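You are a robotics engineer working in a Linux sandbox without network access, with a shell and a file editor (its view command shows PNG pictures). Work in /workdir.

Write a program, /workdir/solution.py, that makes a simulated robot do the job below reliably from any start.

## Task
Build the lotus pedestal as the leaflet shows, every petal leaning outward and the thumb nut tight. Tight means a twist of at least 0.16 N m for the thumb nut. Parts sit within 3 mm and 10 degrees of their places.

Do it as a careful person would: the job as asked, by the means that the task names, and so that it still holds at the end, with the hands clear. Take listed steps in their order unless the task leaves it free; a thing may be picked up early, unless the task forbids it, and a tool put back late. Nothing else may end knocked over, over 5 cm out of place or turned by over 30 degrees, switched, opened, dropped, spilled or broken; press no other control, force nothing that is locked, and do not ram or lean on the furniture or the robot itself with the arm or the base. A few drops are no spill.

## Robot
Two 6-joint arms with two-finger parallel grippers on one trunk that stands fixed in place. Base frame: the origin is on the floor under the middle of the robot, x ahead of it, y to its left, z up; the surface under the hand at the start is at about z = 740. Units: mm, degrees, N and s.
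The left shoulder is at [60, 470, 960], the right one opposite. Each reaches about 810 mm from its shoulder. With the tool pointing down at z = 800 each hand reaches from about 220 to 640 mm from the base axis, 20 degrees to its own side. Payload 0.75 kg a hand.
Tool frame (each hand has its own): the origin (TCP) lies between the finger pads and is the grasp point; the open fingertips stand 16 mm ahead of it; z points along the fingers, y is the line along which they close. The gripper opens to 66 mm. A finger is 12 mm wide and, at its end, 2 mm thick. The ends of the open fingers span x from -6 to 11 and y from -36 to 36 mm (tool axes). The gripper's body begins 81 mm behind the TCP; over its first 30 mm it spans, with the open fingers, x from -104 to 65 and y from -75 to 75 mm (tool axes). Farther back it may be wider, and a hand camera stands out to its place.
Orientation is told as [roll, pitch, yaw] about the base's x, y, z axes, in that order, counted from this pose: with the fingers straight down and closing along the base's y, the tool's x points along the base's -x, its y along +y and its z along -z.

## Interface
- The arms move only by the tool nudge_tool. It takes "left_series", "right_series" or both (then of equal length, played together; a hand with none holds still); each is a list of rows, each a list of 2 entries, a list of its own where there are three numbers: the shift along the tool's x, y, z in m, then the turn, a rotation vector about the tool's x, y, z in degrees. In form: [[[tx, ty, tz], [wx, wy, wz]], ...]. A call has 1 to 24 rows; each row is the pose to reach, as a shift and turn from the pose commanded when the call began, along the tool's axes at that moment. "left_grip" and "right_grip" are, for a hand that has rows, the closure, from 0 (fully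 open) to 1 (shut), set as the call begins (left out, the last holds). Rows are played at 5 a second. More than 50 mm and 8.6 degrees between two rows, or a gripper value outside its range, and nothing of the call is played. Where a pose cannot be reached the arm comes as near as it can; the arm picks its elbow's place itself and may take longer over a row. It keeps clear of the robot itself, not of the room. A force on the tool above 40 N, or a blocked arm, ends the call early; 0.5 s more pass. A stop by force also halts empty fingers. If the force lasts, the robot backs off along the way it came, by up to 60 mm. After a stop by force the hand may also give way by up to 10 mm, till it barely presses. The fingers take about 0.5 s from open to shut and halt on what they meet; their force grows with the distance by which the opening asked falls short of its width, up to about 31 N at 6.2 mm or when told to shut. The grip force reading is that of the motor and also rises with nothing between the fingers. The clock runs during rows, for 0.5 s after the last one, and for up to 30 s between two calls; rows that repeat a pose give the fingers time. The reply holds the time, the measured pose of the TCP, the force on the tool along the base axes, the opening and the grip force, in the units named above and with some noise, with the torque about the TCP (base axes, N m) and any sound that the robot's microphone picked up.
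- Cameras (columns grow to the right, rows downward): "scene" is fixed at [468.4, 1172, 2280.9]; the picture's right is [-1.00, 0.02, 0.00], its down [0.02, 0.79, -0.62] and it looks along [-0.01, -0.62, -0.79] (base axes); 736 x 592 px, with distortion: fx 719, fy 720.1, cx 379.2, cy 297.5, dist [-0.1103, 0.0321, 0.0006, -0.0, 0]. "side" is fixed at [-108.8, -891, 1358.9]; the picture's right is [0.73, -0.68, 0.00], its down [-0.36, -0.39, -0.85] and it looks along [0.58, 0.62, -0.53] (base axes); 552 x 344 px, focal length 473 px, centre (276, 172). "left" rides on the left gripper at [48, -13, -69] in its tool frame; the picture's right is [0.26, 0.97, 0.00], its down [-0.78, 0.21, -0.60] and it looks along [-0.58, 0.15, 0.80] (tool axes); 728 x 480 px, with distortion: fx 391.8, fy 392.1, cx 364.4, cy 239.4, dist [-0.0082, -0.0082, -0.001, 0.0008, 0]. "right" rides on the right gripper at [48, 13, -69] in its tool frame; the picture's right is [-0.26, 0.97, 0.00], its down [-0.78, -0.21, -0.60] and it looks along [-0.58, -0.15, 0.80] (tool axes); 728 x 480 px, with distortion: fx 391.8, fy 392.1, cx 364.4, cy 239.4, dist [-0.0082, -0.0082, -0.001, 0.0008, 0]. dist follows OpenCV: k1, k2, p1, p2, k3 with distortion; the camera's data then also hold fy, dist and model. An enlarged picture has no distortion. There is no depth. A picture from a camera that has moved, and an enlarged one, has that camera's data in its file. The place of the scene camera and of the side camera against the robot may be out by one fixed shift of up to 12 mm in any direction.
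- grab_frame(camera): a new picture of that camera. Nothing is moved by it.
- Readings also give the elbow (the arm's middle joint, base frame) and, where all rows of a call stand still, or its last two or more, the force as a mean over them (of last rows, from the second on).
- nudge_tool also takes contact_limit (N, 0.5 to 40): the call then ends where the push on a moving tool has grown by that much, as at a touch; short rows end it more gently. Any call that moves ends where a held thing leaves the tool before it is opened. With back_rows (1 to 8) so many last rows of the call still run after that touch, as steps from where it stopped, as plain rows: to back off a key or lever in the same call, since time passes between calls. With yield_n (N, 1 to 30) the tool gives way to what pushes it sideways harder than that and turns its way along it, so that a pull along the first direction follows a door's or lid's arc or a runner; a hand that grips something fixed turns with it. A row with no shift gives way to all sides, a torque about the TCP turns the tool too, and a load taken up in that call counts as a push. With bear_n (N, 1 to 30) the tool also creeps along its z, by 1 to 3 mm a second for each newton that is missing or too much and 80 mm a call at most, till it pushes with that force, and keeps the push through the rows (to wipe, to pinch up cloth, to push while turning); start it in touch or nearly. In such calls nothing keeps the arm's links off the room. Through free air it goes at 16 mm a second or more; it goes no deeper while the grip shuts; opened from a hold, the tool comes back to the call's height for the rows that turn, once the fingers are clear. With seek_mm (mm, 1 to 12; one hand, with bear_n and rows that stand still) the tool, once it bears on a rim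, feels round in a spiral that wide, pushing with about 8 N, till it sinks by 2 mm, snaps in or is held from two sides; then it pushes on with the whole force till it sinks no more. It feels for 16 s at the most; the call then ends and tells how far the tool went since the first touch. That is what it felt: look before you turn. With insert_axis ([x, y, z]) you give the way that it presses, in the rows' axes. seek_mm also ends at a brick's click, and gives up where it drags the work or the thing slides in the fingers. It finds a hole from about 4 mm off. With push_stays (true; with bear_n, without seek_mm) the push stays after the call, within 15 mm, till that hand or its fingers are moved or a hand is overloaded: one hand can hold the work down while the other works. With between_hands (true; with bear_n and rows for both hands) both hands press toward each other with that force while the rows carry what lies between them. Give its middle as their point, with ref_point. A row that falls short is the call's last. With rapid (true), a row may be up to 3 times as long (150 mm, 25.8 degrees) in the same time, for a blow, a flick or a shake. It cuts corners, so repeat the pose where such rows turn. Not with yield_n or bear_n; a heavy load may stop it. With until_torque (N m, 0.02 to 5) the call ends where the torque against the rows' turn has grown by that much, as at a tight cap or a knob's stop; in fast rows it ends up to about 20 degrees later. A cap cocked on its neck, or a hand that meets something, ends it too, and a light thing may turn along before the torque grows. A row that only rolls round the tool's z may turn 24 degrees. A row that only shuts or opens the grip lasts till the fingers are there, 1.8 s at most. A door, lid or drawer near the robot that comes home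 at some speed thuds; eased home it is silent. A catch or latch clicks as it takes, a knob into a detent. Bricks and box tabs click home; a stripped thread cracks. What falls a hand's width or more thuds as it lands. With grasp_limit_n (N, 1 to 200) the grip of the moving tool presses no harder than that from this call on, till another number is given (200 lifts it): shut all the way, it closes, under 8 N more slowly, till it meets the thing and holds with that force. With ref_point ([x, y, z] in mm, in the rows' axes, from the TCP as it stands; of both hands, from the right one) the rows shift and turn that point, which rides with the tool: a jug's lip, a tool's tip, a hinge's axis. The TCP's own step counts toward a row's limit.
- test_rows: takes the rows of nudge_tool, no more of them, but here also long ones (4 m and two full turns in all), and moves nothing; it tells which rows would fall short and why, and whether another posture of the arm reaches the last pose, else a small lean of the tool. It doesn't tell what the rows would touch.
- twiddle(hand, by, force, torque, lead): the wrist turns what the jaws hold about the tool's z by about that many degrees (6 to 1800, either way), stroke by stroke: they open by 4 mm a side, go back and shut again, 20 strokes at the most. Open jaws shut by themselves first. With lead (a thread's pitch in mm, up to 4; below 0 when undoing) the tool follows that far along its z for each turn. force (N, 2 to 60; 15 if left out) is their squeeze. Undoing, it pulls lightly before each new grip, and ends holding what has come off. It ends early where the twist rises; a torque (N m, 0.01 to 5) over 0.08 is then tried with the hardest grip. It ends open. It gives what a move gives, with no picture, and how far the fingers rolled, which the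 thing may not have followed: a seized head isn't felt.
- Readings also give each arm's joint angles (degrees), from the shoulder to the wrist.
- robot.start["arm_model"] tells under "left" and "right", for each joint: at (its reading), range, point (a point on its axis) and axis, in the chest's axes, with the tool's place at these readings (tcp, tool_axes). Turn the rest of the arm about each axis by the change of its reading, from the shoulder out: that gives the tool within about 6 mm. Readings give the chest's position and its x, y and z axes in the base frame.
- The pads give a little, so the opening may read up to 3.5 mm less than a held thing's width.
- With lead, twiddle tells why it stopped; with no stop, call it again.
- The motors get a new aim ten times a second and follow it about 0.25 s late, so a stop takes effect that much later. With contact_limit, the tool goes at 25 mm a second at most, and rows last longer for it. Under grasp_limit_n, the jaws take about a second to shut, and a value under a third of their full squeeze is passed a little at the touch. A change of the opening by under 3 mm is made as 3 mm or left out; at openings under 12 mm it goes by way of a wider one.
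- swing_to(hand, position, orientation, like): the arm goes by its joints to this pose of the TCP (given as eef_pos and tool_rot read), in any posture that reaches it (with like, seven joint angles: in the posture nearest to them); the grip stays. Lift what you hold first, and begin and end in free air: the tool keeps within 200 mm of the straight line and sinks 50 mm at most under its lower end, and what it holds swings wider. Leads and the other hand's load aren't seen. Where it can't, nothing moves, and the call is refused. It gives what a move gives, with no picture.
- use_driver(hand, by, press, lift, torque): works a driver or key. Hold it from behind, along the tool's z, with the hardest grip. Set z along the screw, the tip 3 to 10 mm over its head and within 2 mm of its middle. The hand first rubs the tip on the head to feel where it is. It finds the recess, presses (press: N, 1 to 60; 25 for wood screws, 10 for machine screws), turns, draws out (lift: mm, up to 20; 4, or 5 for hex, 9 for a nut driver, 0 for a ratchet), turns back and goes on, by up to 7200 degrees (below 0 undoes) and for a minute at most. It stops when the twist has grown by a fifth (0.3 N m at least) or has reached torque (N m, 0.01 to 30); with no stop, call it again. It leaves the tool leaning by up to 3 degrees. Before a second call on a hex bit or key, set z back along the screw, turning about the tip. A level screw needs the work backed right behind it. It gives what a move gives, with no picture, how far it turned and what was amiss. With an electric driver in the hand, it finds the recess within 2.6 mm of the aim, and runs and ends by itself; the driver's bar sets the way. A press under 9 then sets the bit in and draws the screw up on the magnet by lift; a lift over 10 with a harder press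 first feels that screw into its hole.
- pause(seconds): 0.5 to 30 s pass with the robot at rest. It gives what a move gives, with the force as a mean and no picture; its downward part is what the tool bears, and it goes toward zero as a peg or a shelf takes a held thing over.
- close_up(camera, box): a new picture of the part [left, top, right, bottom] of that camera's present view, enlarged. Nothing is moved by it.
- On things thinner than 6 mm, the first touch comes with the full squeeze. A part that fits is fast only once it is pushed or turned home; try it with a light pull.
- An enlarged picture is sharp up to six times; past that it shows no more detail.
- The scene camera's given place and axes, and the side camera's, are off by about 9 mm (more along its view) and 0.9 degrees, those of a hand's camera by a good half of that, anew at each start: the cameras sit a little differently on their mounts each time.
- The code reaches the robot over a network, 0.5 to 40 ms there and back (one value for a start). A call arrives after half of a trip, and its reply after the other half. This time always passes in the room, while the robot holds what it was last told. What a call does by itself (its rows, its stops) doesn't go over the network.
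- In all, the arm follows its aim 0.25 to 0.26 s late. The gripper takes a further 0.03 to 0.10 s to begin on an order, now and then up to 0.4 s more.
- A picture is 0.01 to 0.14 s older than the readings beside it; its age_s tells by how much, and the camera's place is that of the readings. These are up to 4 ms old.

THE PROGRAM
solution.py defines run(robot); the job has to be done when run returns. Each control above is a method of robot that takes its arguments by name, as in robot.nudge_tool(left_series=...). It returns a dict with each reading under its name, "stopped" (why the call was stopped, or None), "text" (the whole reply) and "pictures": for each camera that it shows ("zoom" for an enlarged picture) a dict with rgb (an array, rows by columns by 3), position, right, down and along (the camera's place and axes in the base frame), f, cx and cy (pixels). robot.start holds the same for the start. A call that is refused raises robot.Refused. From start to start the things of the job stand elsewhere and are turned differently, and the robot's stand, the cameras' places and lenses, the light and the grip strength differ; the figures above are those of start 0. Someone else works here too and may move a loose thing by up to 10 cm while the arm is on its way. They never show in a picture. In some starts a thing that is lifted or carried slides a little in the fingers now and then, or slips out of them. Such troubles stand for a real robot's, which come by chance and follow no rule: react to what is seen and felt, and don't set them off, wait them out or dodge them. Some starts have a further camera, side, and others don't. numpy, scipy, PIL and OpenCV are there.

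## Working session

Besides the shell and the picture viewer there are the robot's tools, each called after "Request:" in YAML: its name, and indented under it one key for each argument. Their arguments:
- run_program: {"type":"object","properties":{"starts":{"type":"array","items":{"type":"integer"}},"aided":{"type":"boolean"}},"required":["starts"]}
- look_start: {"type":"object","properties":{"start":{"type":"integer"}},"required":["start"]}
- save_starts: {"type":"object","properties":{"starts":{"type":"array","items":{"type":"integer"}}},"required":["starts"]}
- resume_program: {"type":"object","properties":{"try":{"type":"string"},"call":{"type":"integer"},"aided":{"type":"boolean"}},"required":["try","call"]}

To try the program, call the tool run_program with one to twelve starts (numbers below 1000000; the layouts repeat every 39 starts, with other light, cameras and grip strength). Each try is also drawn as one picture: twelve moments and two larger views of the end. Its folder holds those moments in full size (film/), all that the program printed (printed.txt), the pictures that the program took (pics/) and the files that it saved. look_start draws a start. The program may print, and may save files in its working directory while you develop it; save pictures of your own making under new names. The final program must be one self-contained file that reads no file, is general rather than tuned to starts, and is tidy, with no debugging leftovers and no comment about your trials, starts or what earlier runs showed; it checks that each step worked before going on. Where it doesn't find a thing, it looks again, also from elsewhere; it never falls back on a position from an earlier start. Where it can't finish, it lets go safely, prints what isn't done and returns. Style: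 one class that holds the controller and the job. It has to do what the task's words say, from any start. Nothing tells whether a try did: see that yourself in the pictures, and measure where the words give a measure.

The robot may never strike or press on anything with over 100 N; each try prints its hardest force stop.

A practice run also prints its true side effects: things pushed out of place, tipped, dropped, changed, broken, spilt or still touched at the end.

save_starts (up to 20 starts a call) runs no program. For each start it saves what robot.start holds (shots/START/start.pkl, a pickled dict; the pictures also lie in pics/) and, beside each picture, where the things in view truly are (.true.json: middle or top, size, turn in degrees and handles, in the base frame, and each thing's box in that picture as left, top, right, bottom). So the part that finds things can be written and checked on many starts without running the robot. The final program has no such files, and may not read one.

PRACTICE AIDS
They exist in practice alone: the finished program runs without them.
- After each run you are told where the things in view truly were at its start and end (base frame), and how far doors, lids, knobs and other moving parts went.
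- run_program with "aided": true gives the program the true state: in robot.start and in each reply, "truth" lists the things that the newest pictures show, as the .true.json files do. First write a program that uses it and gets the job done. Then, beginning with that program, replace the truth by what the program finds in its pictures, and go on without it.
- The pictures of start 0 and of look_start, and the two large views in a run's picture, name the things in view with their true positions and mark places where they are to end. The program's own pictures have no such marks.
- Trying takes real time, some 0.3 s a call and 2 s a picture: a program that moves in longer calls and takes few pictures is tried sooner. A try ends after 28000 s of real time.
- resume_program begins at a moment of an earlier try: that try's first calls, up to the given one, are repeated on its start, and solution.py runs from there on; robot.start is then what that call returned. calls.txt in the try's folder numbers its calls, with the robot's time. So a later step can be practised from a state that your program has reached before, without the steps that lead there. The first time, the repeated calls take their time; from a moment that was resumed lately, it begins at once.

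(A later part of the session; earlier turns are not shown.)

```bash
cd /workdir; cat src/d_vision.py src/e_arm.py
```

```text
# ---------------------------------------------------------------- pictures

def make_view(picture):
    """A picture without distortion, with the camera pose that the robot reports for it."""
    rgb, f = np.ascontiguousarray(picture["rgb"]), picture["f"]
    if "dist" in picture:
        lens = np.array([[f, 0, picture["cx"]], [0, picture["fy"], picture["cy"]], [0, 0, 1]])
        plain = lens.copy()
        plain[1, 1] = f
        rgb = cv2.undistort(rgb, lens, np.array(picture["dist"], float), None, plain)
    pose = frame(picture["position"], picture["along"], picture["right"])
    return Record(smooth=cv2.GaussianBlur(rgb.astype(np.float32), (0, 0), 1.0), f=f, pose=pose, reported=pose,
                  middle=np.array([picture["cx"], picture["cy"]]), size=np.array(rgb.shape[1::-1]),
                  covers=[], slopes=None)


def project(view, points):
    local = carry(inverse(view.pose), points)
    return view.middle + view.f * local[..., :2] / np.maximum(local[..., 2:], 1.0)


def on_level(view, pixels, height):
    """Where the rays through these pixels meet a level plane."""
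    pixels = np.asarray(pixels, float)
    rays = np.concatenate([(pixels - view.middle) / view.f, np.ones_like(pixels[..., :1])], -1)
    rays = rays @ view.pose[:3, :3].T
    eye = view.pose[:3, 3]
    return eye + rays * (height - eye[2]) / np.minimum(rays[..., 2:], -1e-3)


def inside(view, pixels, margin=2):
    return ((pixels > margin) & (pixels < view.size - 1 - margin)).all(-1)


def hidden(view, points, bodies):
    """Which points lie behind any of the (shape, pose) bodies."""
    eye = view.pose[:3, 3]
    rays = (points - eye).astype(np.float32)
    limit = 1 + 0.35 / np.linalg.norm(rays, axis=1)[:, None]
    covered = np.zeros(len(points), bool)
    pixels = project(view, points)
    for shape, pose in bodies:
        corners = carry(pose, shape.points)
        flat = project(view, corners)
        near = ~covered & ((pixels >= flat.min(0)) & (pixels <= flat.max(0))).all(1)
        if not near.any():
            continue
        faces = shape.faces[shape.normals @ carry(inverse(pose), eye) > shape.levels]
        a, b, c = (corners - eye)[faces.T].transpose(0, 2, 1)
        duals = cross(b, c), cross(c, a), cross(a, b)
        volume = np.minimum((duals[0] * a).sum(0), -1e-9)
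        u, v, w = (rays[near] @ (dual / volume).astype(np.float32) for dual in duals)
        covered[near] = ((np.minimum(np.minimum(u, v), w) >= 0) & (u + v + w > limit[near])).any(1)
    return covered


def edge_points(view, shape, pose, others=(), most=260):
    """Points on the shape's visible edges, with their pixels and outward normals there."""
    edges, rim = shown_edges(shape, carry(inverse(pose), view.pose[:3, 3]))
    corners = carry(pose, shape.points)
    keep = ((corners - view.pose[:3, 3]) @ view.pose[:3, 2] > 8)[edges].all(1)
    edges, rim = edges[keep], rim[keep]
    flat = project(view, corners)
    run = flat[edges[:, 1]] - flat[edges[:, 0]]
    length = np.maximum(np.linalg.norm(run, axis=1), 1e-6)
    counted = np.minimum(length, view.size[0])
    total = np.cumsum(counted)
    spacing = max(3.0, counted.sum() / (2 * most))
    marks = np.arange(1.0, counted.sum(), spacing)
    index = np.searchsorted(total, marks)
    part = (1 - (total[index] - marks) / counted[index])[:, None]
    points = corners[edges[index, 0]] * (1 - part) + corners[edges[index, 1]] * part
    pixels = project(view, points)
    keep = inside(view, pixels)
    keep[keep] = ~hidden(view, points[keep], [*view.covers, *others, (shape, pose)])
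    index = index[keep]
    normals = np.c_[-run[index, 1], run[index, 0]] / length[index, None]
    return Record(points=points[keep], pixels=pixels[keep], normals=normals, rim=rim[index],
                  length=len(index) * spacing, share=len(index) / max(len(marks), 1),
                  edges=edges[index], part=part[keep])


def edges_across(view, marks, reach, tint=None):
    """Offsets and weights of the likeliest edges that cross each mark's normal.

    With a tint, a rim counts less where what lies inside it has another colour.
    """
    steps = np.arange(-reach, reach + 1)
    line = marks.pixels[:, None] + marks.normals[:, None] * np.arange(-reach - 4, reach + 5)[None, :, None]
    along = (marks.normals[:, ::-1] * [1, -1])[:, None]
    colours = sum(cv2.remap(view.smooth, (line + along * k).astype(np.float32), None, cv2.INTER_LINEAR,
                            borderMode=cv2.BORDER_REPLICATE) for k in (-2, 0, 2)) / 3
    slope = colours[:, 2:] - colours[:, :-2]
    hue = slope - colours[:, 1:-1] * (slope.sum(2) / (colours[:, 1:-1].sum(2) + 30))[..., None]
    size = np.sqrt((slope ** 2).sum(2) + 4 * (hue ** 2).sum(2))
    left, here, right = size[:, 2:-4], size[:, 3:-3], size[:, 4:-2]
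    contrast = here / (colours[:, 4:-4].mean(2) + 25)
    weight = np.where((here >= left) & (here > right), np.clip((contrast - 0.04) / 0.2, 0, 1), 0)
    weight = weight * np.sqrt(here / (cv2.dilate(here, np.ones((1, 9), np.uint8)) + 1e-6))
    if tint is not None:
        inner, outer = tint(colours[:, 1:-7]), tint(colours[:, 7:-1])
        weight = np.where(marks.rim[:, None], weight * (0.1 + 0.9 * inner) * (1 - 0.3 * outer), weight)
    offset = steps + (right - left) / np.maximum(4 * here - 2 * (left + right), 1e-6)
    best = np.argsort(-weight * np.exp(-(steps / reach) ** 2), axis=1)[:, :4]
    return np.take_along_axis(offset, best, 1), np.take_along_axis(weight, best, 1)


def pixel_rates(view, marks, origin):
    """Pixels along the marks' normals for each mm and degree of a step about origin."""
    local = carry(inverse(view.pose), marks.points)
    pull = np.c_[marks.normals, -(marks.normals * local[:, :2]).sum(1) / local[:, 2]] * view.f / local[:, 2:]
    pull = pull @ view.pose[:3, :3].T
    return np.c_[pull, np.radians(cross((marks.points - origin).T, pull.T).T)]


def oriented_edges(view):
    """For eight directions: how near each place is to an edge that faces that way (half size)."""
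    logs = np.log(cv2.resize(view.smooth, None, fx=0.5, fy=0.5, interpolation=cv2.INTER_AREA) + 25)
    layers = np.dstack([logs.mean(2), 2 * (logs[..., 0] - logs[..., 1]), logs[..., 1] - logs[..., 2]])
    dx, dy = (cv2.Sobel(layers, cv2.CV_32F, *order, scale=0.25) for order in ((1, 0), (0, 1)))
    sizes = [np.sqrt(((dx * np.float32(np.cos(a)) + dy * np.float32(np.sin(a))) ** 2).sum(2))
             for a in np.arange(8) * np.pi / 8]
    maps = []
    for k in range(8):
        clear = np.clip((sizes[k] - 1.5 * sizes[(k + 4) % 8] - 0.03) / 0.2, 0, 1)
        wide = cv2.GaussianBlur(cv2.dilate(clear, np.ones((3, 3), np.uint8)), (0, 0), 1.2)
        maps.append(np.pad(wide - cv2.blur(wide, (21, 21)) / 2, 81))
    return maps


def slide(view, shape, pose, reach, others=(), level=False):
    """The pose, moved by up to reach mm to where its edges match best, and that match.

    It moves across the line of sight or, with level, at its own height.
    """
    marks = edge_points(view, shape, pose, others, most=110)
    if len(marks.points) < 12:
        return pose, 0.0
    if view.slopes is None:
        view.slopes = oriented_edges(view)
    middle = marks.points.mean(0)
    scale = view.f / carry(inverse(view.pose), middle)[2]
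    r = int(np.clip(reach * scale / 2, 2, 80))
    kinds = np.round(np.arctan2(marks.normals[:, 1], marks.normals[:, 0]) * 8 / np.pi).astype(int) % 8
    score = np.zeros((2 * r + 1, 2 * r + 1), np.float32)
    for (column, row), k in zip(((marks.pixels + 0.5) / 2).astype(int) + 81, kinds):
        score += view.slopes[k][row - r:row + r + 1, column - r:column + r + 1]
    row, column = np.unravel_index(score.argmax(), score.shape)
    pixels = np.array([column - r, row - r]) * 2
    way = view.pose[:3, :2] @ (pixels / scale)
    if level:
        way = on_level(view, project(view, middle) + pixels, middle[2]) - middle
    return shift(way) @ pose, float(score.max() / len(kinds))


def fit(view, shape, pose, slack, others=(), tint=None, reaches=(16, 8, 4), expected=None):
    """Draws the shape's edges onto the picture's: the pose, and the share of edges that bear it out.

    slack is how far the pose may be from the expected one: six standard deviations (mm and
    degrees along the base axes), or their covariance.
    """
    expected = pose if expected is None else expected
    slack = np.asarray(slack, float)
    prior = np.linalg.inv(np.diag(slack ** 2) if slack.ndim == 1 else slack)
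    for reach in reaches:
        marks = edge_points(view, shape, pose, others, most=260 if reach < 6 else 150)
        count = len(marks.points)
        if count < 12:
            return Record(pose=pose, support=0.0, count=count, length=0.0, share=0.0, spread=np.linalg.inv(prior))
        offsets, weights = edges_across(view, marks, reach, tint)
        rates = pixel_rates(view, marks, pose[:3, 3])
        drift, step = step_between(expected, pose), np.zeros(6)
        for sigma in np.geomspace(reach / 2, max(reach / 7, 0.7), 7):
            miss = offsets - (rates @ step)[:, None]
            belief = weights * np.exp(-0.5 * (miss / sigma) ** 2)
            belief /= belief.sum(1, keepdims=True) + 0.15
            trust = min(1.0, 100 / count) / max(sigma, 1.0) ** 2
            stiffness = trust * (rates.T * belief.sum(1)) @ rates + prior
            step += np.linalg.solve(stiffness, trust * rates.T @ (belief * miss).sum(1) - prior @ (drift + step))
        pose = moved(pose, step)
    miss = offsets - (rates @ step)[:, None]
    allowed = max(1.2, 0.3 * view.f / norm(marks.points.mean(0) - view.pose[:3, 3]))
    hits = (np.minimum(2 * weights, 1) * np.exp(-0.5 * (miss / allowed) ** 2)).max(1)
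    return Record(pose=pose, support=float(hits.mean()), count=count, length=marks.length, share=marks.share,
                  spread=np.linalg.inv(stiffness))


# ---------------------------------------------------------------- telling things apart

ON_A_LEVEL = [8, 8, 1.2, 0.6, 0.6, 12]
ANYHOW = [8, 8, 8, 14, 14, 14]
BETWEEN_VIEWS = np.diag([1.2, 1.2, 1.2, 0.5, 0.5, 0.5]) ** 2


def is_one_of(thing, things):
    return any(thing is other for other in things)


def middle_of(thing):
    return carry(thing.pose, thing.kind.solid.middle)


def corners_of(kind, pose):
    return carry(pose, kind.shape.points)


def rested(kind, pose, level):
    """The pose, lowered or raised until the part rests on that level."""
    return shift(Z * (level - corners_of(kind, pose)[:, 2].min())) @ pose


def lies_level(thing):
    """Whether a thing lies as on a bare top: a petal on its back, any other part upright."""
    axis = -(thing.pose @ thing.kind.blade)[:3, 0] if is_one_of(thing.kind, PETALS) else thing.pose[:3, 2]
    return angle_between(axis, Z) < 3.5


def slack_of(thing):
    return [3, 3, 1.2, 0.5, 0.5, 4] if lies_level(thing) else [3, 3, 3, 5, 5, 5]


def usual_attitudes(kind):
    if is_one_of(kind, PETALS):
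        return [frame([0, 0, 0], heading(yaw), -Z) @ inverse(kind.blade) for yaw in range(0, 360, 15)]
    if is_one_of(kind, RACKS):
        return [turn(Z * yaw) for yaw in range(-20, 21, 4)]
    return [turn(Z * yaw) for yaw in range(0, max(kind.period, 1), 10)]


def odd_attitudes(kind):
    """How a part may lean on others or lie after a fall."""
    if is_one_of(kind, PETALS):
        tilts = [heading(way) * tilt for tilt in (25, 50, 75) for way in range(0, 360, 60 if tilt < 40 else 45)]
        return [turn(tilt) @ flat for tilt in tilts + [X * 180] for flat in usual_attitudes(kind)[::2]]
    if is_one_of(kind, RACKS):
        return []
    return [turn(X * 180) @ usual for usual in usual_attitudes(kind)] + [
        turn(heading(way) * tilt) for tilt in (25, 90, 155) for way in range(0, 360, 30)]


def fit_across(views, kind, pose, slack, others, leeway=5.0):
    """Fits a part in each view that shows it, in turn, from up to leeway mm off; then tells how well all agree."""
    for view in views:
        sight = pose[:3, 3] - view.pose[:3, 3]
        reach = int(np.clip(leeway * view.f / norm(sight), 8, 40))
        found = fit(view, kind.shape, pose, slack, others, kind.tint, (reach, reach * 2 // 3, reach // 3 + 2, 4))
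        if found.support > 0.45 and found.share > 0.15:
            sunk = TABLE - 2.5 - corners_of(kind, found.pose)[:, 2].min()
            pose = shift(sight * max(sunk, 0) / min(sight[2], -30)) @ found.pose
            slack, leeway = found.spread + BETWEEN_VIEWS, 4.0
    checks = [fit(view, kind.shape, pose, BETWEEN_VIEWS, others, kind.tint, (9, 4) if len(views) > 1 else (4,))
              for view in views]
    shares = np.array([check.share for check in checks]) + 1e-6
    return Record(kind=kind, pose=pose, length=checks[0].length, share=shares.max(),
                  support=float(shares ** 2 @ [check.support for check in checks] / (shares ** 2).sum()))


def best_match(views, guesses, reach, others, possible=bool, tried=5):
    """The (kind, pose, slack) guess that explains most of the edges about it, fitted."""
    slid = [(*slide(views[0], kind.shape, pose, reach or kind.solid.radius * 0.7 + 6, others, level=True), kind, slack)
            for kind, pose, slack in guesses]
    slid.sort(key=lambda entry: -entry[1])
    chosen = [entry for index, entry in enumerate(slid)
              if sum(earlier[2] is entry[2] for earlier in slid[:index]) < tried and entry[1] > 0.45 * slid[0][1]]
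    fits = [fit_across(views, kind, pose, slack, others) for pose, _, kind, slack in chosen]
    return next(filter(possible, sorted(fits, key=merit, reverse=True)), None)


def merit(found):
    return (found.support - 0.5) * np.sqrt(found.length) if found else -np.inf


def identify(views, pixel, kinds, others, possible, level=TABLE, reach=None):
    """What shows at a pixel of the first view, or None."""
    def guesses(attitudes, slack, lift):
        for kind in kinds:
            for attitude in attitudes(kind):
                pose = rested(kind, attitude, level + lift)
                middle = carry(pose, kind.solid.middle)
                yield kind, shift(on_level(views[0], pixel, middle[2]) - middle) @ pose, slack

    found = best_match(views, guesses(usual_attitudes, ON_A_LEVEL, 0), reach, others, possible)
    if found and found.support > 0.5 and is_one_of(found.kind, PETALS):
        freed = fit_across(views, found.kind, found.pose, ANYHOW, others)
        found = freed if freed.support > found.support + 0.04 and possible(freed) else found
    if reach is None and not (found and found.support > 0.8):
        odd = best_match(views, guesses(odd_attitudes, ANYHOW, 2), reach, others, possible, tried=12)
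        found = odd if odd and merit(odd) > merit(found) * 1.2 else found
    return found if found and found.support > 0.6 and found.share > 0.25 else None


def outline_of_table(views):
    """The ranges of x and y that the green top covers, along its own sides, and its yaw."""
    cells = np.dstack([*np.meshgrid(np.arange(150, 900, 3.0), np.arange(-900, 900, 3.0)), np.full((600, 250), TABLE)])
    green = np.zeros(cells.shape[:2], np.uint8)
    for view in views:
        mask = cv2.morphologyEx((greenness(view.smooth) > 0.5).astype(np.uint8), cv2.MORPH_OPEN, np.ones((7, 7)))
        green |= cv2.remap(mask, project(view, cells).astype(np.float32), None, cv2.INTER_NEAREST)
    _, labels, sizes, _ = cv2.connectedComponentsWithStats(green)
    points = cells[(labels > 0) & (sizes[labels, 4] > 2000)]
    yaw = min(np.arange(-12, 12.1, 0.25), key=lambda angle: np.ptp(np.percentile(points @ heading(angle), [0.3, 99.7])))
    return np.percentile(points @ about_z(yaw)[:, :2], [0.2, 99.8], axis=0).T, yaw


# ---------------------------------------------------------------- arm kinematics
# side is 1 for the left arm and -1 for the right one; joints are the six that move.

UPPER_ARM, ELBOW_OFFSET, FOREARM, HAND = 305.9, 11.24, 300.0, 199.9
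LOWEST = np.array([-100, -60, 19, -170, 10, -171.0])
HIGHEST = np.array([130, 67, 150, 170, 121, 171.0])


def shoulder_of(side):
    return np.array([60.0, 470.0 * side, 960.0])


def about_z(angle):
    c, s = np.cos(np.radians(angle)), np.sin(np.radians(angle))
    return np.array([[c, -s, 0], [s, c, 0], [0, 0, 1.0]])


def about_y(angle):
    c, s = np.cos(np.radians(angle)), np.sin(np.radians(angle))
    return np.array([[c, 0, s], [0, 1.0, 0], [-s, 0, c]])


def elbow_of(side, joints):
    return shoulder_of(side) + UPPER_ARM * heading(-side * joints[0], 90 - joints[1] - ELBOW_OFFSET)


def tool_of(side, joints):
    forearm = about_z(-side * joints[0]) @ about_y(joints[1] + joints[2])
    pose = np.eye(4)
    pose[:3, :3] = forearm @ about_z(-side * joints[3]) @ about_y(joints[4]) @ about_z(-side * joints[5])
    pose[:3, 3] = elbow_of(side, joints) + FOREARM * forearm[:, 2] + HAND * pose[:3, 2]
    return pose


def joints_of(side, pose):
    """The joints for a tool pose with the wrist bent forward, or None beyond the arm's length."""
    wrist = pose[:3, 3] - HAND * pose[:3, 2] - shoulder_of(side)
    cosine = (wrist @ wrist - UPPER_ARM ** 2 - FOREARM ** 2) / (2 * UPPER_ARM * FOREARM)
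    if abs(cosine) > 1:
        return None
    bend = np.arccos(cosine)
    lean = np.arctan2(norm(wrist[:2]), wrist[2]) - np.arctan2(FOREARM * np.sin(bend), UPPER_ARM + FOREARM * cosine)
    lean, bend, swing = np.degrees(lean), np.degrees(bend), bearing(wrist)
    r = (about_z(swing) @ about_y(lean + bend)).T @ pose[:3, :3]
    return np.array([-side * swing, lean - ELBOW_OFFSET, bend + ELBOW_OFFSET, -side * bearing(r[:2, 2]),
                     np.degrees(np.arccos(np.clip(r[2, 2], -1, 1))), -side * bearing([-r[2, 0], r[2, 1]])])


def reading_pose(position, rotation):
    roll, pitch, yaw = rotation
    return shift(position) @ turn(Z * yaw) @ turn(Y * pitch) @ turn(X * roll) @ turn(Y * 180)


def usual_lag(side, joints):
    """How far a command leads each joint at rest: after it moved up (row 0) and down (row 1)."""
    tool = tool_of(side, joints)
    way = heading(-side * joints[0])
    levers = [(point - shoulder_of(side)) @ way
              for point in (elbow_of(side, joints), tool[:3, 3] - HAND * tool[:3, 2], tool[:3, 3])]
    load = np.dot(levers, [0.008, 0.0078, 0.0037])
    return np.array([[0.15, -0.04 * load, 0.15, 0.25, 0.1, 0.2],
                     [-0.18, -1.0 - 0.17 * load, -0.55, -0.22, -0.35, -0.2]])
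```

```bash
cd /workdir; cat src/f_control.py src/g_calib.py
```

```text
# ---------------------------------------------------------------- the robot at work

class LotusBuilder:
    """Drives both arms, keeps track of what is on the table, and builds the pedestal."""

    def __init__(self, robot):
        self.robot = robot
        self.arms = {side: Record(name=name, side=side, offsets=np.zeros(6), mount=np.eye(4), way=np.zeros(6, int),
                                  learnt_lag=np.zeros((2, 6)), lens=robot.start["pictures"][name], load=None)
                     for name, side in (("left", 1), ("right", -1))}
        self.things = []
        self.fixtures = []
        self.base = self.table = self.table_size = None
        self.searches = 0
        self.take_in(robot.start)
        for arm in self.arms.values():
            self.lose_aim(arm)

    # ------------------------------------------------------------ readings

    def take_in(self, reply):
        """Keeps the readings; the tool's pose refines the coarser joint angles."""
        for arm in self.arms.values():
            joints = np.delete(np.array(reply[f"{arm.name}_joint angles"], float), 2)
            pose = reading_pose(reply[f"{arm.name}_eef_pos"], reply[f"{arm.name}_tool_rot"])
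            arm.read = least_squares(lambda q: np.r_[step_between(pose, tool_of(arm.side, q)), 2 * (q - joints)],
                                     joints, rounds=1)
            arm.width = reply[f"{arm.name}_width"]
            if arm.load and arm.width < 0.4 * arm.load.width:
                arm.load = None
        return reply

    def joints(self, arm):
        return arm.read + arm.offsets

    def tool(self, arm):
        return tool_of(arm.side, self.joints(arm))

    def other(self, arm):
        return self.arms[-arm.side]

    def reach(self, arm, pose):
        """The joints that truly put the tool at the pose, or None."""
        joints = joints_of(arm.side, pose)
        if joints is None or (joints - arm.offsets < LOWEST).any() or (joints - arm.offsets > HIGHEST).any():
            return None
        return joints

    # ------------------------------------------------------------ moving

    def lag(self, arm, read, way):
        return (usual_lag(arm.side, read) + arm.learnt_lag)[way, np.arange(6)]

    def lose_aim(self, arm):
        """After a stop, the commanded joints can only be guessed."""
        arm.aim = arm.read + usual_lag(arm.side, arm.read).mean(0)
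        arm.anchored = False

    def anchor(self, arm):
        """Makes the commanded joints known again, by a swing to where the arm is."""
        pose = tool_of(arm.side, arm.aim)
        r = (pose @ turn(Y * 180))[:3, :3]
        rotation = [bearing([r[2, 2], r[2, 1]]), -float(np.degrees(np.arcsin(r[2, 0]))), bearing(r[:2, 0])]
        try:
            self.take_in(self.robot.swing_to(hand=arm.name, position=pose[:3, 3].tolist(), orientation=rotation,
                                             like=np.insert(arm.aim, 2, 0).tolist()))
            arm.anchored = True
        except self.robot.Refused:
            pass

    def play(self, aims, width=None, **options):
        """Plays rows of commanded joints, given for each side; False if the robot stopped short."""
        count = max(len(rows) for rows in aims.values())
        for side in aims if width is not None else ():
            options[f"{self.arms[side].name}_grip"] = float(np.clip(1 - width / 66, 0, 1))
        for first in range(0, count, 22):
            for side, rows in aims.items():
                arm = self.arms[side]
                back = inverse(tool_of(side, arm.aim))
                chunk = [rows[min(k, len(rows) - 1)] for k in range(first, min(first + 22, count))]
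                steps = [back @ tool_of(side, joints) for joints in chunk]
                options[f"{arm.name}_series"] = [[(s[:3, 3] / 1000).tolist(), turn_of(s).tolist()] for s in steps]
                arm.aim = chunk[-1]
            if self.take_in(self.robot.nudge_tool(**options))["stopped"]:
                for side in aims:
                    self.lose_aim(self.arms[side])
                return False
        return True

    def rows_for(self, arm, route, pace):
        """Commanded joints along a route of true joints, at up to pace mm a row, leading each joint's friction."""
        route = np.array([arm.read] + [joints - arm.offsets for joints in route])
        dense = np.vstack([route[:1]] + [np.linspace(a, b, 2 + int(np.abs(b - a).max() / 3))[1:]
                                         for a, b in zip(route, route[1:])])
        poses = [tool_of(arm.side, joints) for joints in dense]
        steps = np.array([step_between(a, b) for a, b in zip(poses, poses[1:])])
        effort = np.maximum(np.linalg.norm(steps[:, :3], axis=1), 5.7 * np.linalg.norm(steps[:, 3:], axis=1))
        effort = np.r_[0, np.cumsum(np.maximum(effort, 3 * np.abs(np.diff(dense, axis=0)).max(1)) + 1e-6)]
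        shares = np.r_[0.4, np.ones(int(max(effort[-1] / pace + 0.3, 0))), 0.3] if effort[-1] > 3 else np.ones(1)
        marks = np.cumsum(shares) / shares.sum() * effort[-1]
        rows, before, aim = [], arm.read, arm.aim
        for joints in np.array([np.interp(marks, effort, column) for column in dense.T]).T:
            moving = np.abs(joints - before) > 0.02
            arm.way = np.where(moving, joints < before, arm.way)
            before = np.where(moving, joints, before)
            aim = np.where(moving, joints + self.lag(arm, joints, arm.way), aim)
            rows.append(aim)
        return self.within_limits(arm, rows)

    def within_limits(self, arm, rows):
        """The rows, with more between those that lie too far apart."""
        checked = [arm.aim]
        for joints in rows:
            step = step_between(tool_of(arm.side, checked[-1]), tool_of(arm.side, joints))
            parts = int(max(norm(step[:3]) / 48.5, norm(step[3:]) / 8.2)) + 1
            checked += list(np.linspace(checked[-1], joints, parts + 1)[1:])
        return checked[1:]

    def follow(self, routes, pace=42.0, free=True, **options):
        """Moves arms along routes of true joints; in free air, it learns how far each joint trails."""
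        before = {side: self.arms[side].read for side in routes}
        done = self.play({side: self.rows_for(self.arms[side], route, pace) for side, route in routes.items()},
                         **options)
        for side in routes if done and free else ():
            arm = self.arms[side]
            surprise = np.clip(arm.aim - arm.read - self.lag(arm, arm.read, arm.way), -0.6, 0.6)
            went = (arm.read - before[side]) * (1 - 2 * arm.way) > 0.25
            arm.learnt_lag[arm.way, np.arange(6)] += 0.4 * surprise * went
        return done

    def line(self, arm, start, end):
        """Joints along the straight line between two tool poses, or None if it leaves the arm's reach."""
        step = step_between(start, end)
        parts = np.linspace(0, 1, 2 + int(max(norm(step[:3]) / 12, norm(step[3:]) / 5)))[1:]
        route = [self.reach(arm, moved(start, step * part)) for part in parts]
        if any(joints is None for joints in route) or (len(route) > 1 and np.abs(np.diff(route, axis=0)).max() > 40):
            return None
        return route

    def glide(self, arm, pose, pace=25.0, free=True, **options):
        """Moves the tool straight to the pose."""
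        route = self.line(arm, self.tool(arm), pose)
        return route is not None and self.follow({arm.side: route}, pace, free, **options)

    def settle(self, arm, pose, point=(4, 0, 14), tolerance=0.9, tries=3):
        """Creeps until a point of the tool is where the pose puts it; tells how far off it stays."""
        goal = joints_of(arm.side, pose)
        for remaining in range(tries, -1, -1):
            here = carry(self.tool(arm), point)
            miss = norm((here - carry(pose, point)) * [1, 1, 0.6])
            if miss < tolerance or not remaining or goal is None:
                return miss
            error = goal - self.joints(arm)
            effect = [norm(carry(tool_of(arm.side, self.joints(arm) + step), point) - here) for step in np.diag(error)]
            moving = (np.array(effect) > tolerance / 2) | (np.abs(error) > 0.8)
            way = np.where(moving, error < 0, arm.way)
            turned_back = arm.read + error + 0.85 * self.lag(arm, arm.read, way) + 0.15 * (arm.aim - arm.read)
            aim = np.where(way != arm.way, turned_back, arm.aim + 0.85 * error * moving)
            arm.way = way
            self.play({arm.side: self.within_limits(arm, [aim])})

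    def grip(self, arm, width):
        """Opens or shuts the jaws to a width; tells the width that they reached."""
        self.play({arm.side: [arm.aim]}, width)
        return arm.width

    def strain(self, arm, joints):
        """A cost for postures near the joints' limits or with a twisted wrist."""
        read = joints - arm.offsets
        room = np.minimum(read - LOWEST, HIGHEST - read)
        return float((np.clip(1 - room / 22, 0, 1) ** 2).sum() + (read[3] / 150) ** 2 + (read[5] / 300) ** 2)

    def ranked(self, arm, options):
        """Those options whose tool pose is in reach, cheapest first, with the posture's strain counted in."""
        reached = [(option, self.reach(arm, option.pose)) for option in options]
        for option, joints in reached:
            option.cost += np.inf if joints is None else self.strain(arm, joints)
        return sorted((option for option, joints in reached if joints is not None), key=lambda option: option.cost)

    # ------------------------------------------------------------ keeping clear

    def hand_bodies(self, side, pose, width):
        return [(PALM_SOLIDS[side], pose)] + [(FINGER_SOLIDS[sign], pose @ shift(Y * sign * width / 2))
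                                              for sign in (1, -1)]

    def arm_bodies(self, arm, joints, width=None):
        """The palm, the two fingers, the forearm and, unless a width is given, what the hand holds."""
        pose = tool_of(arm.side, joints)
        elbow = elbow_of(arm.side, joints)
        bodies = self.hand_bodies(arm.side, pose, arm.width if width is None else width)
        bodies.append((FOREARM_SOLID, frame(elbow, pose[:3, 3] - HAND * pose[:3, 2] - elbow, Z)))
        if arm.load and width is None:
            bodies.append((arm.load.kind.solid, pose @ arm.load.hold))
        return bodies

    def obstacles(self, arm=None, spare=()):
        """All but the table that is in an arm's way, leaving out the spared things."""
        bodies = self.fixtures + [(thing.kind.solid, thing.pose) for thing in self.things if not is_one_of(thing, spare)]
        return bodies + (self.arm_bodies(self.other(arm), self.joints(self.other(arm))) if arm else [])

    def clearance(self, bodies, obstacles, enough=30.0, table=True):
        gap = enough
        for body in bodies:
            if table:
                gap = min(gap, (body[0].dots @ body[1][2, :3]).min() + body[1][2, 3] - TABLE)
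            for obstacle in obstacles:
                gap = gap_between(body, obstacle, gap) if gap > 0 else gap
        return gap

    def room_for(self, arm, poses, width, obstacles, enough=10.0):
        """The least gap around a hand at these poses. Its body needs more, and its fingertips may meet the table."""
        gap = enough
        for pose in poses:
            joints = self.reach(arm, pose)
            if joints is None:
                return -np.inf
            palm, *fingers, forearm = self.arm_bodies(arm, joints, width)
            if self.clearance(fingers, []) < -1.0:
                return -1.0
            gap = self.clearance(fingers, obstacles, gap, table=False)
            gap = self.clearance([palm, forearm], obstacles, gap + 6) - 6 if gap > 0 else gap
            if gap <= 0:
                break
        return gap

    def route_is_clear(self, arm, route, obstacles, ends):
        """Whether a route keeps a margin, which may shrink toward the gaps at its two ends."""
        dense = np.vstack([route[:1]] + [np.linspace(a, b, 2 + int(np.abs((b - a) * [1, 1, 1, 0.5, 0.5, 0.3]).max() / 2.5))[1:]
                                         for a, b in zip(route, route[1:])])
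        places = np.array([carry(tool_of(arm.side, joints), [[0, 0, 0], [0, 75, -90]]) for joints in dense])
        gone = np.r_[0, np.cumsum(np.linalg.norm(np.diff(places, axis=0), axis=2).max(1))]
        margins = np.minimum(22, np.minimum(ends[0] + 0.15 * gone, ends[1] + 0.15 * (gone[-1] - gone)) - 3)
        order = np.argsort((np.arange(len(dense)) * 0.618) % 1)
        return all(self.clearance(self.arm_bodies(arm, dense[k]), obstacles, max(margins[k], 0) + 1) >= margins[k]
                   for k in order)

    def route_to(self, arm, goal):
        """A clear route of joints to the goal: direct, or by way of higher poses. None if there is none."""
        start, obstacles = self.joints(arm), self.obstacles(arm)
        ends = [self.clearance(self.arm_bodies(arm, joints), obstacles) for joints in (start, goal)]
        if ends[1] < 3:
            return None

        def exits(joints):
            pose = tool_of(arm.side, joints)
            toward = unit((shoulder_of(arm.side) - pose[:3, 3]) * [1, 1, 0])
            ways = [-70 * pose[:3, 2], 60 * Z + 15 * toward, 140 * Z + 50 * toward, 230 * Z + 110 * toward]
            found = [self.reach(arm, shift(way) @ pose) for way in ways]
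            return [[]] + [[via] for via in found if via is not None and np.abs(via - joints).max() < 100]

        middles = [[], [np.r_[(start + goal)[0] / 2, -10, 95, (start + goal)[3] / 2, 70, (start + goal)[5] / 2]],
                   [np.r_[start[0], -10, 95, start[3:]], np.r_[goal[0], -10, 95, goal[3:]]]]
        routes = [np.array([start, *out, *middle, *into, goal])
                  for out in exits(start) for middle in middles for into in exits(goal)]
        routes.sort(key=lambda route: np.abs(np.diff(route, axis=0) * [1, 1, 1, 0.6, 0.6, 0.6]).max(1).sum() + len(route))
        return next((route[1:] for route in routes if self.route_is_clear(arm, route, obstacles, ends)), None)

    def travel(self, arm, pose, **options):
        """Takes the tool to the pose by a clear route."""
        goal = self.reach(arm, pose)
        route = None if goal is None else self.route_to(arm, goal)
        done = route is not None and self.follow({arm.side: route}, 36.0 if arm.load else 45.0, **options)
        if done and not arm.anchored and self.clearance(self.arm_bodies(arm, goal), self.obstacles(arm), 50) >= 50:
            self.anchor(arm)
        return done

    def park(self, arm):
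        return self.travel(arm, frame([400, 400 * arm.side, 1020], -Z, heading(180 - 12 * arm.side)))

    # ------------------------------------------------------------ looking

    def place_view(self, view):
        """Gives a view its camera's true pose."""
        arm = self.arms[view.side]
        view.pose = (tool_of(arm.side, view.read + arm.offsets) @ inverse(tool_of(arm.side, view.read))
                     @ view.reported @ arm.mount)

    def covers(self, arm, pose=None, own=True):
        """The shapes of a hand that hide things from a camera."""
        pose = self.tool(arm) if pose is None else pose
        fingers = [(FINGER_COVERS[sign], pose @ shift(Y * sign * arm.width / 2)) for sign in (1, -1)]
        return fingers if own else fingers + [(PALM_COVERS[arm.side], pose)]

    def camera(self, arm, pose=None):
        """The view that the hand's camera has from a tool pose, without a picture."""
        pose = self.tool(arm) if pose is None else pose
        return Record(pose=pose @ camera_mount(arm.side) @ arm.mount, f=arm.lens["f"],
                      middle=np.array([arm.lens["cx"], arm.lens["cy"]]), size=np.array(arm.lens["rgb"].shape[1::-1]),
                      covers=self.covers(arm, pose) + self.covers(self.other(arm), own=False))

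    def look(self, arm, points=None, margin=8.0):
        """A picture from the hand's camera; given points, enlarged to them and margin mm around."""
        camera, box = self.camera(arm), None
        if points is not None:
            pixels = np.clip(project(camera, points), 0, camera.size)
            rim = margin * camera.f / norm(np.mean(points, axis=0) - camera.pose[:3, 3])
            share = max(((np.ptp(pixels, axis=0) + 2 * rim) / camera.size).max(), 0.2)
            if share < 0.85:
                half = camera.size * share / 2
                middle = np.clip((pixels.min(0) + pixels.max(0)) / 2, half, camera.size - half)
                box = [int(edge) for edge in np.r_[middle - half, middle + half]]
        if box:
            view = make_view(self.robot.close_up(camera=arm.name, box=box)["pictures"]["zoom"])
        else:
            view = make_view(self.robot.grab_frame(camera=arm.name)["pictures"][arm.name])
        view.side, view.read, view.covers = arm.side, arm.read, camera.covers
        self.place_view(view)
        return view

    def looking_pose(self, arm, target, azimuth, rise, distance, roll=0.0, row=130):
        """The tool pose whose camera sees the target in that picture row, from that direction.

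        Without roll, the camera is on top of the hand and the picture is level.
        """
        sight = -heading(azimuth, rise)
        camera = frame(target - distance * sight, sight, heading(azimuth + 90)) @ turn(Z * roll)
        tip = np.degrees(np.arctan((row - arm.lens["cy"]) / arm.lens["f"]))
        return camera @ turn(X * tip) @ inverse(camera_mount(arm.side) @ arm.mount)

    def look_at(self, arm, points, wishes, spare=(), frame_points=None):
        """Goes to see points from the best of the wished (cost, azimuth, rise, distance) places; a view or None."""
        target = np.mean(points, axis=0)
        other = self.other(arm)
        screens = self.shapes(spare) + self.covers(other, own=False)
        screens += [(other.load.kind.shape, self.tool(other) @ other.load.hold)] if other.load else []
        options = []
        for cost, azimuth, rise, distance in wishes:
            poses = [self.looking_pose(arm, target, azimuth, rise, distance, roll) for roll in range(-180, 180, 30)]
            blocked = hidden(self.camera(arm, poses[0]), points, screens).mean()
            options += [Record(cost=cost + 4 * blocked, pose=pose) for pose in poses]
        options = self.ranked(arm, options)
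        for option in options:
            option.cost += np.abs(self.reach(arm, option.pose) - self.joints(arm)).max() / 200
        obstacles = self.obstacles(arm)
        clear = (option.pose for option in sorted(options, key=lambda option: option.cost)
                 if self.room_for(arm, [option.pose], 66, obstacles, 16) >= 16)
        if any(self.travel(arm, pose, width=None if arm.load else 66) for _, pose in zip(range(6), clear)):
            return self.look(arm, frame_points)
        return None

    def azimuth_of(self, arm, point):
        """The direction in which the arm's shoulder lies from a point."""
        return bearing(shoulder_of(arm.side) - point)

    # ------------------------------------------------------------ calibration

    def search_base(self, view, guess=None):
        """The base in a view whose camera may be well off."""
        if guess is None:
            starts = [upright([x, y, TABLE], yaw) for x in (390, 470) for y in (-80, 0, 80) for yaw in range(0, 60, 10)]
        else:
            starts = [moved(guess, np.r_[0, 0, 0, tilt, yaw]) for yaw in (0, -5, 5)
                      for tilt in ((0, 0), (4, 0), (-4, 0), (0, 4), (0, -4))]
        slid = sorted((slide(view, BASE.shape, pose, 70, level=guess is None) for pose in starts), key=lambda s: -s[1])
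        slack = [30, 30, 30, 5, 5, 6]
        fits = [fit(view, BASE.shape, pose, slack, tint=BASE.tint, reaches=(16, 12, 8, 4, 3)) for pose, _ in slid[:6]]
        return max(fits, key=lambda found: found.support * min(found.count, 150))

    def solve_calibration(self, sightings, guess):
        """Joint offsets and camera mounts that bring all sightings of the base to one upright pose."""
        doubt = np.array([1.5, 1, 1, 3.5, 3.5, 3.5, 4, 4, 4, 0.5, 0.5, 0.5] * 2)

        def misses(values):
            for arm, own in zip(self.arms.values(), values[3:].reshape(2, 12)):
                arm.offsets, arm.mount = own[:6], moved(np.eye(4), own[6:])
            base, rows = upright([*values[:2], TABLE], values[2]), []
            for view, seen, weight in sightings:
                self.place_view(view)
                step = step_between(base, view.pose @ seen)
                step[5] = wrap(step[5], 60)
                rows.append(weight @ step)
            return np.array(rows)

        values = np.r_[guess[:2, 3], bearing(guess[:2, 0]), np.zeros(24)]
        trust = np.ones(len(sightings))
        for _ in range(3):
            values = least_squares(lambda v: np.r_[(misses(v) * trust[:, None]).ravel(), v[3:] / doubt], values, 1)
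            sizes = np.linalg.norm(misses(values), axis=1)
            trust = 1 / np.sqrt(1 + (sizes / max(4, 2 * np.median(sizes))) ** 4)
        return upright([*values[:2], TABLE], values[2]), sizes

    def sight_base(self, arm, guess):
        """One sighting of the base for the calibration, or None."""
        view = self.look(arm)
        found = self.search_base(view, guess)
        if found.support < 0.6 and guess is not None:
            found = self.search_base(view)
        if found.support < 0.6 or found.count < 80:
            return None
        if guess is not None:
            found.pose = found.pose @ turn(Z * 60 * round(wrap(bearing(guess[:2, 0]) - bearing(found.pose[:2, 0])) / 60))
        weight = np.linalg.inv(np.linalg.cholesky(found.spread + np.diag([0.4, 0.4, 0.4, 0.1, 0.1, 0.1]) ** 2))
        view.smooth = view.slopes = None
        return view, inverse(view.pose) @ found.pose, weight

    def calibrate(self):
        """Looks at the base from many postures, to learn where the hands and their cameras truly are."""
        for arm in self.arms.values():
            pose = self.tool(arm)
            self.glide(arm, shift(Z * max(1070 - pose[2, 3], 0)) @ pose)
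            self.anchor(arm)
        self.fixtures = [(make_solid(block((520, 900), 900, (TABLE, 1010)), spacing=60), np.eye(4)),
                         (WALL_SOLID, shift([660, 0, TABLE]))]
        postures = [(0, 62, 370, 0), (-25, 72, 350, 65), (-20, 50, 350, 125), (20, 45, 430, 60), (30, 42, 340, -20),
                    (-15, 40, 420, -60), (20, 60, 350, -120), (0, 80, 370, -50)]
        sightings, guess = [], None
        for arm in self.arms.values():
            self.park(self.other(arm))
            for azimuth, rise, distance, roll in postures:
                target = np.array([420.0, 0, 810]) if guess is None else guess[:3, 3] + 75 * Z
                poses = (self.looking_pose(arm, target, self.azimuth_of(arm, target) + azimuth * arm.side, rise - less,
                                           distance + 2 * less, roll * arm.side, 150) for less in (0, 8, 16))
                if any(self.travel(arm, pose) for pose in poses):
                    sighting = self.sight_base(arm, guess)
                    if sighting:
                        sightings.append(sighting)
                        first = sighting[0].pose @ sighting[1] if guess is None else guess
                        guess, sizes = self.solve_calibration(sightings, first)
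                        self.things = [Record(kind=BASE, pose=guess, seat=np.eye(4))]
        self.base = self.things[0]
        return sizes
```

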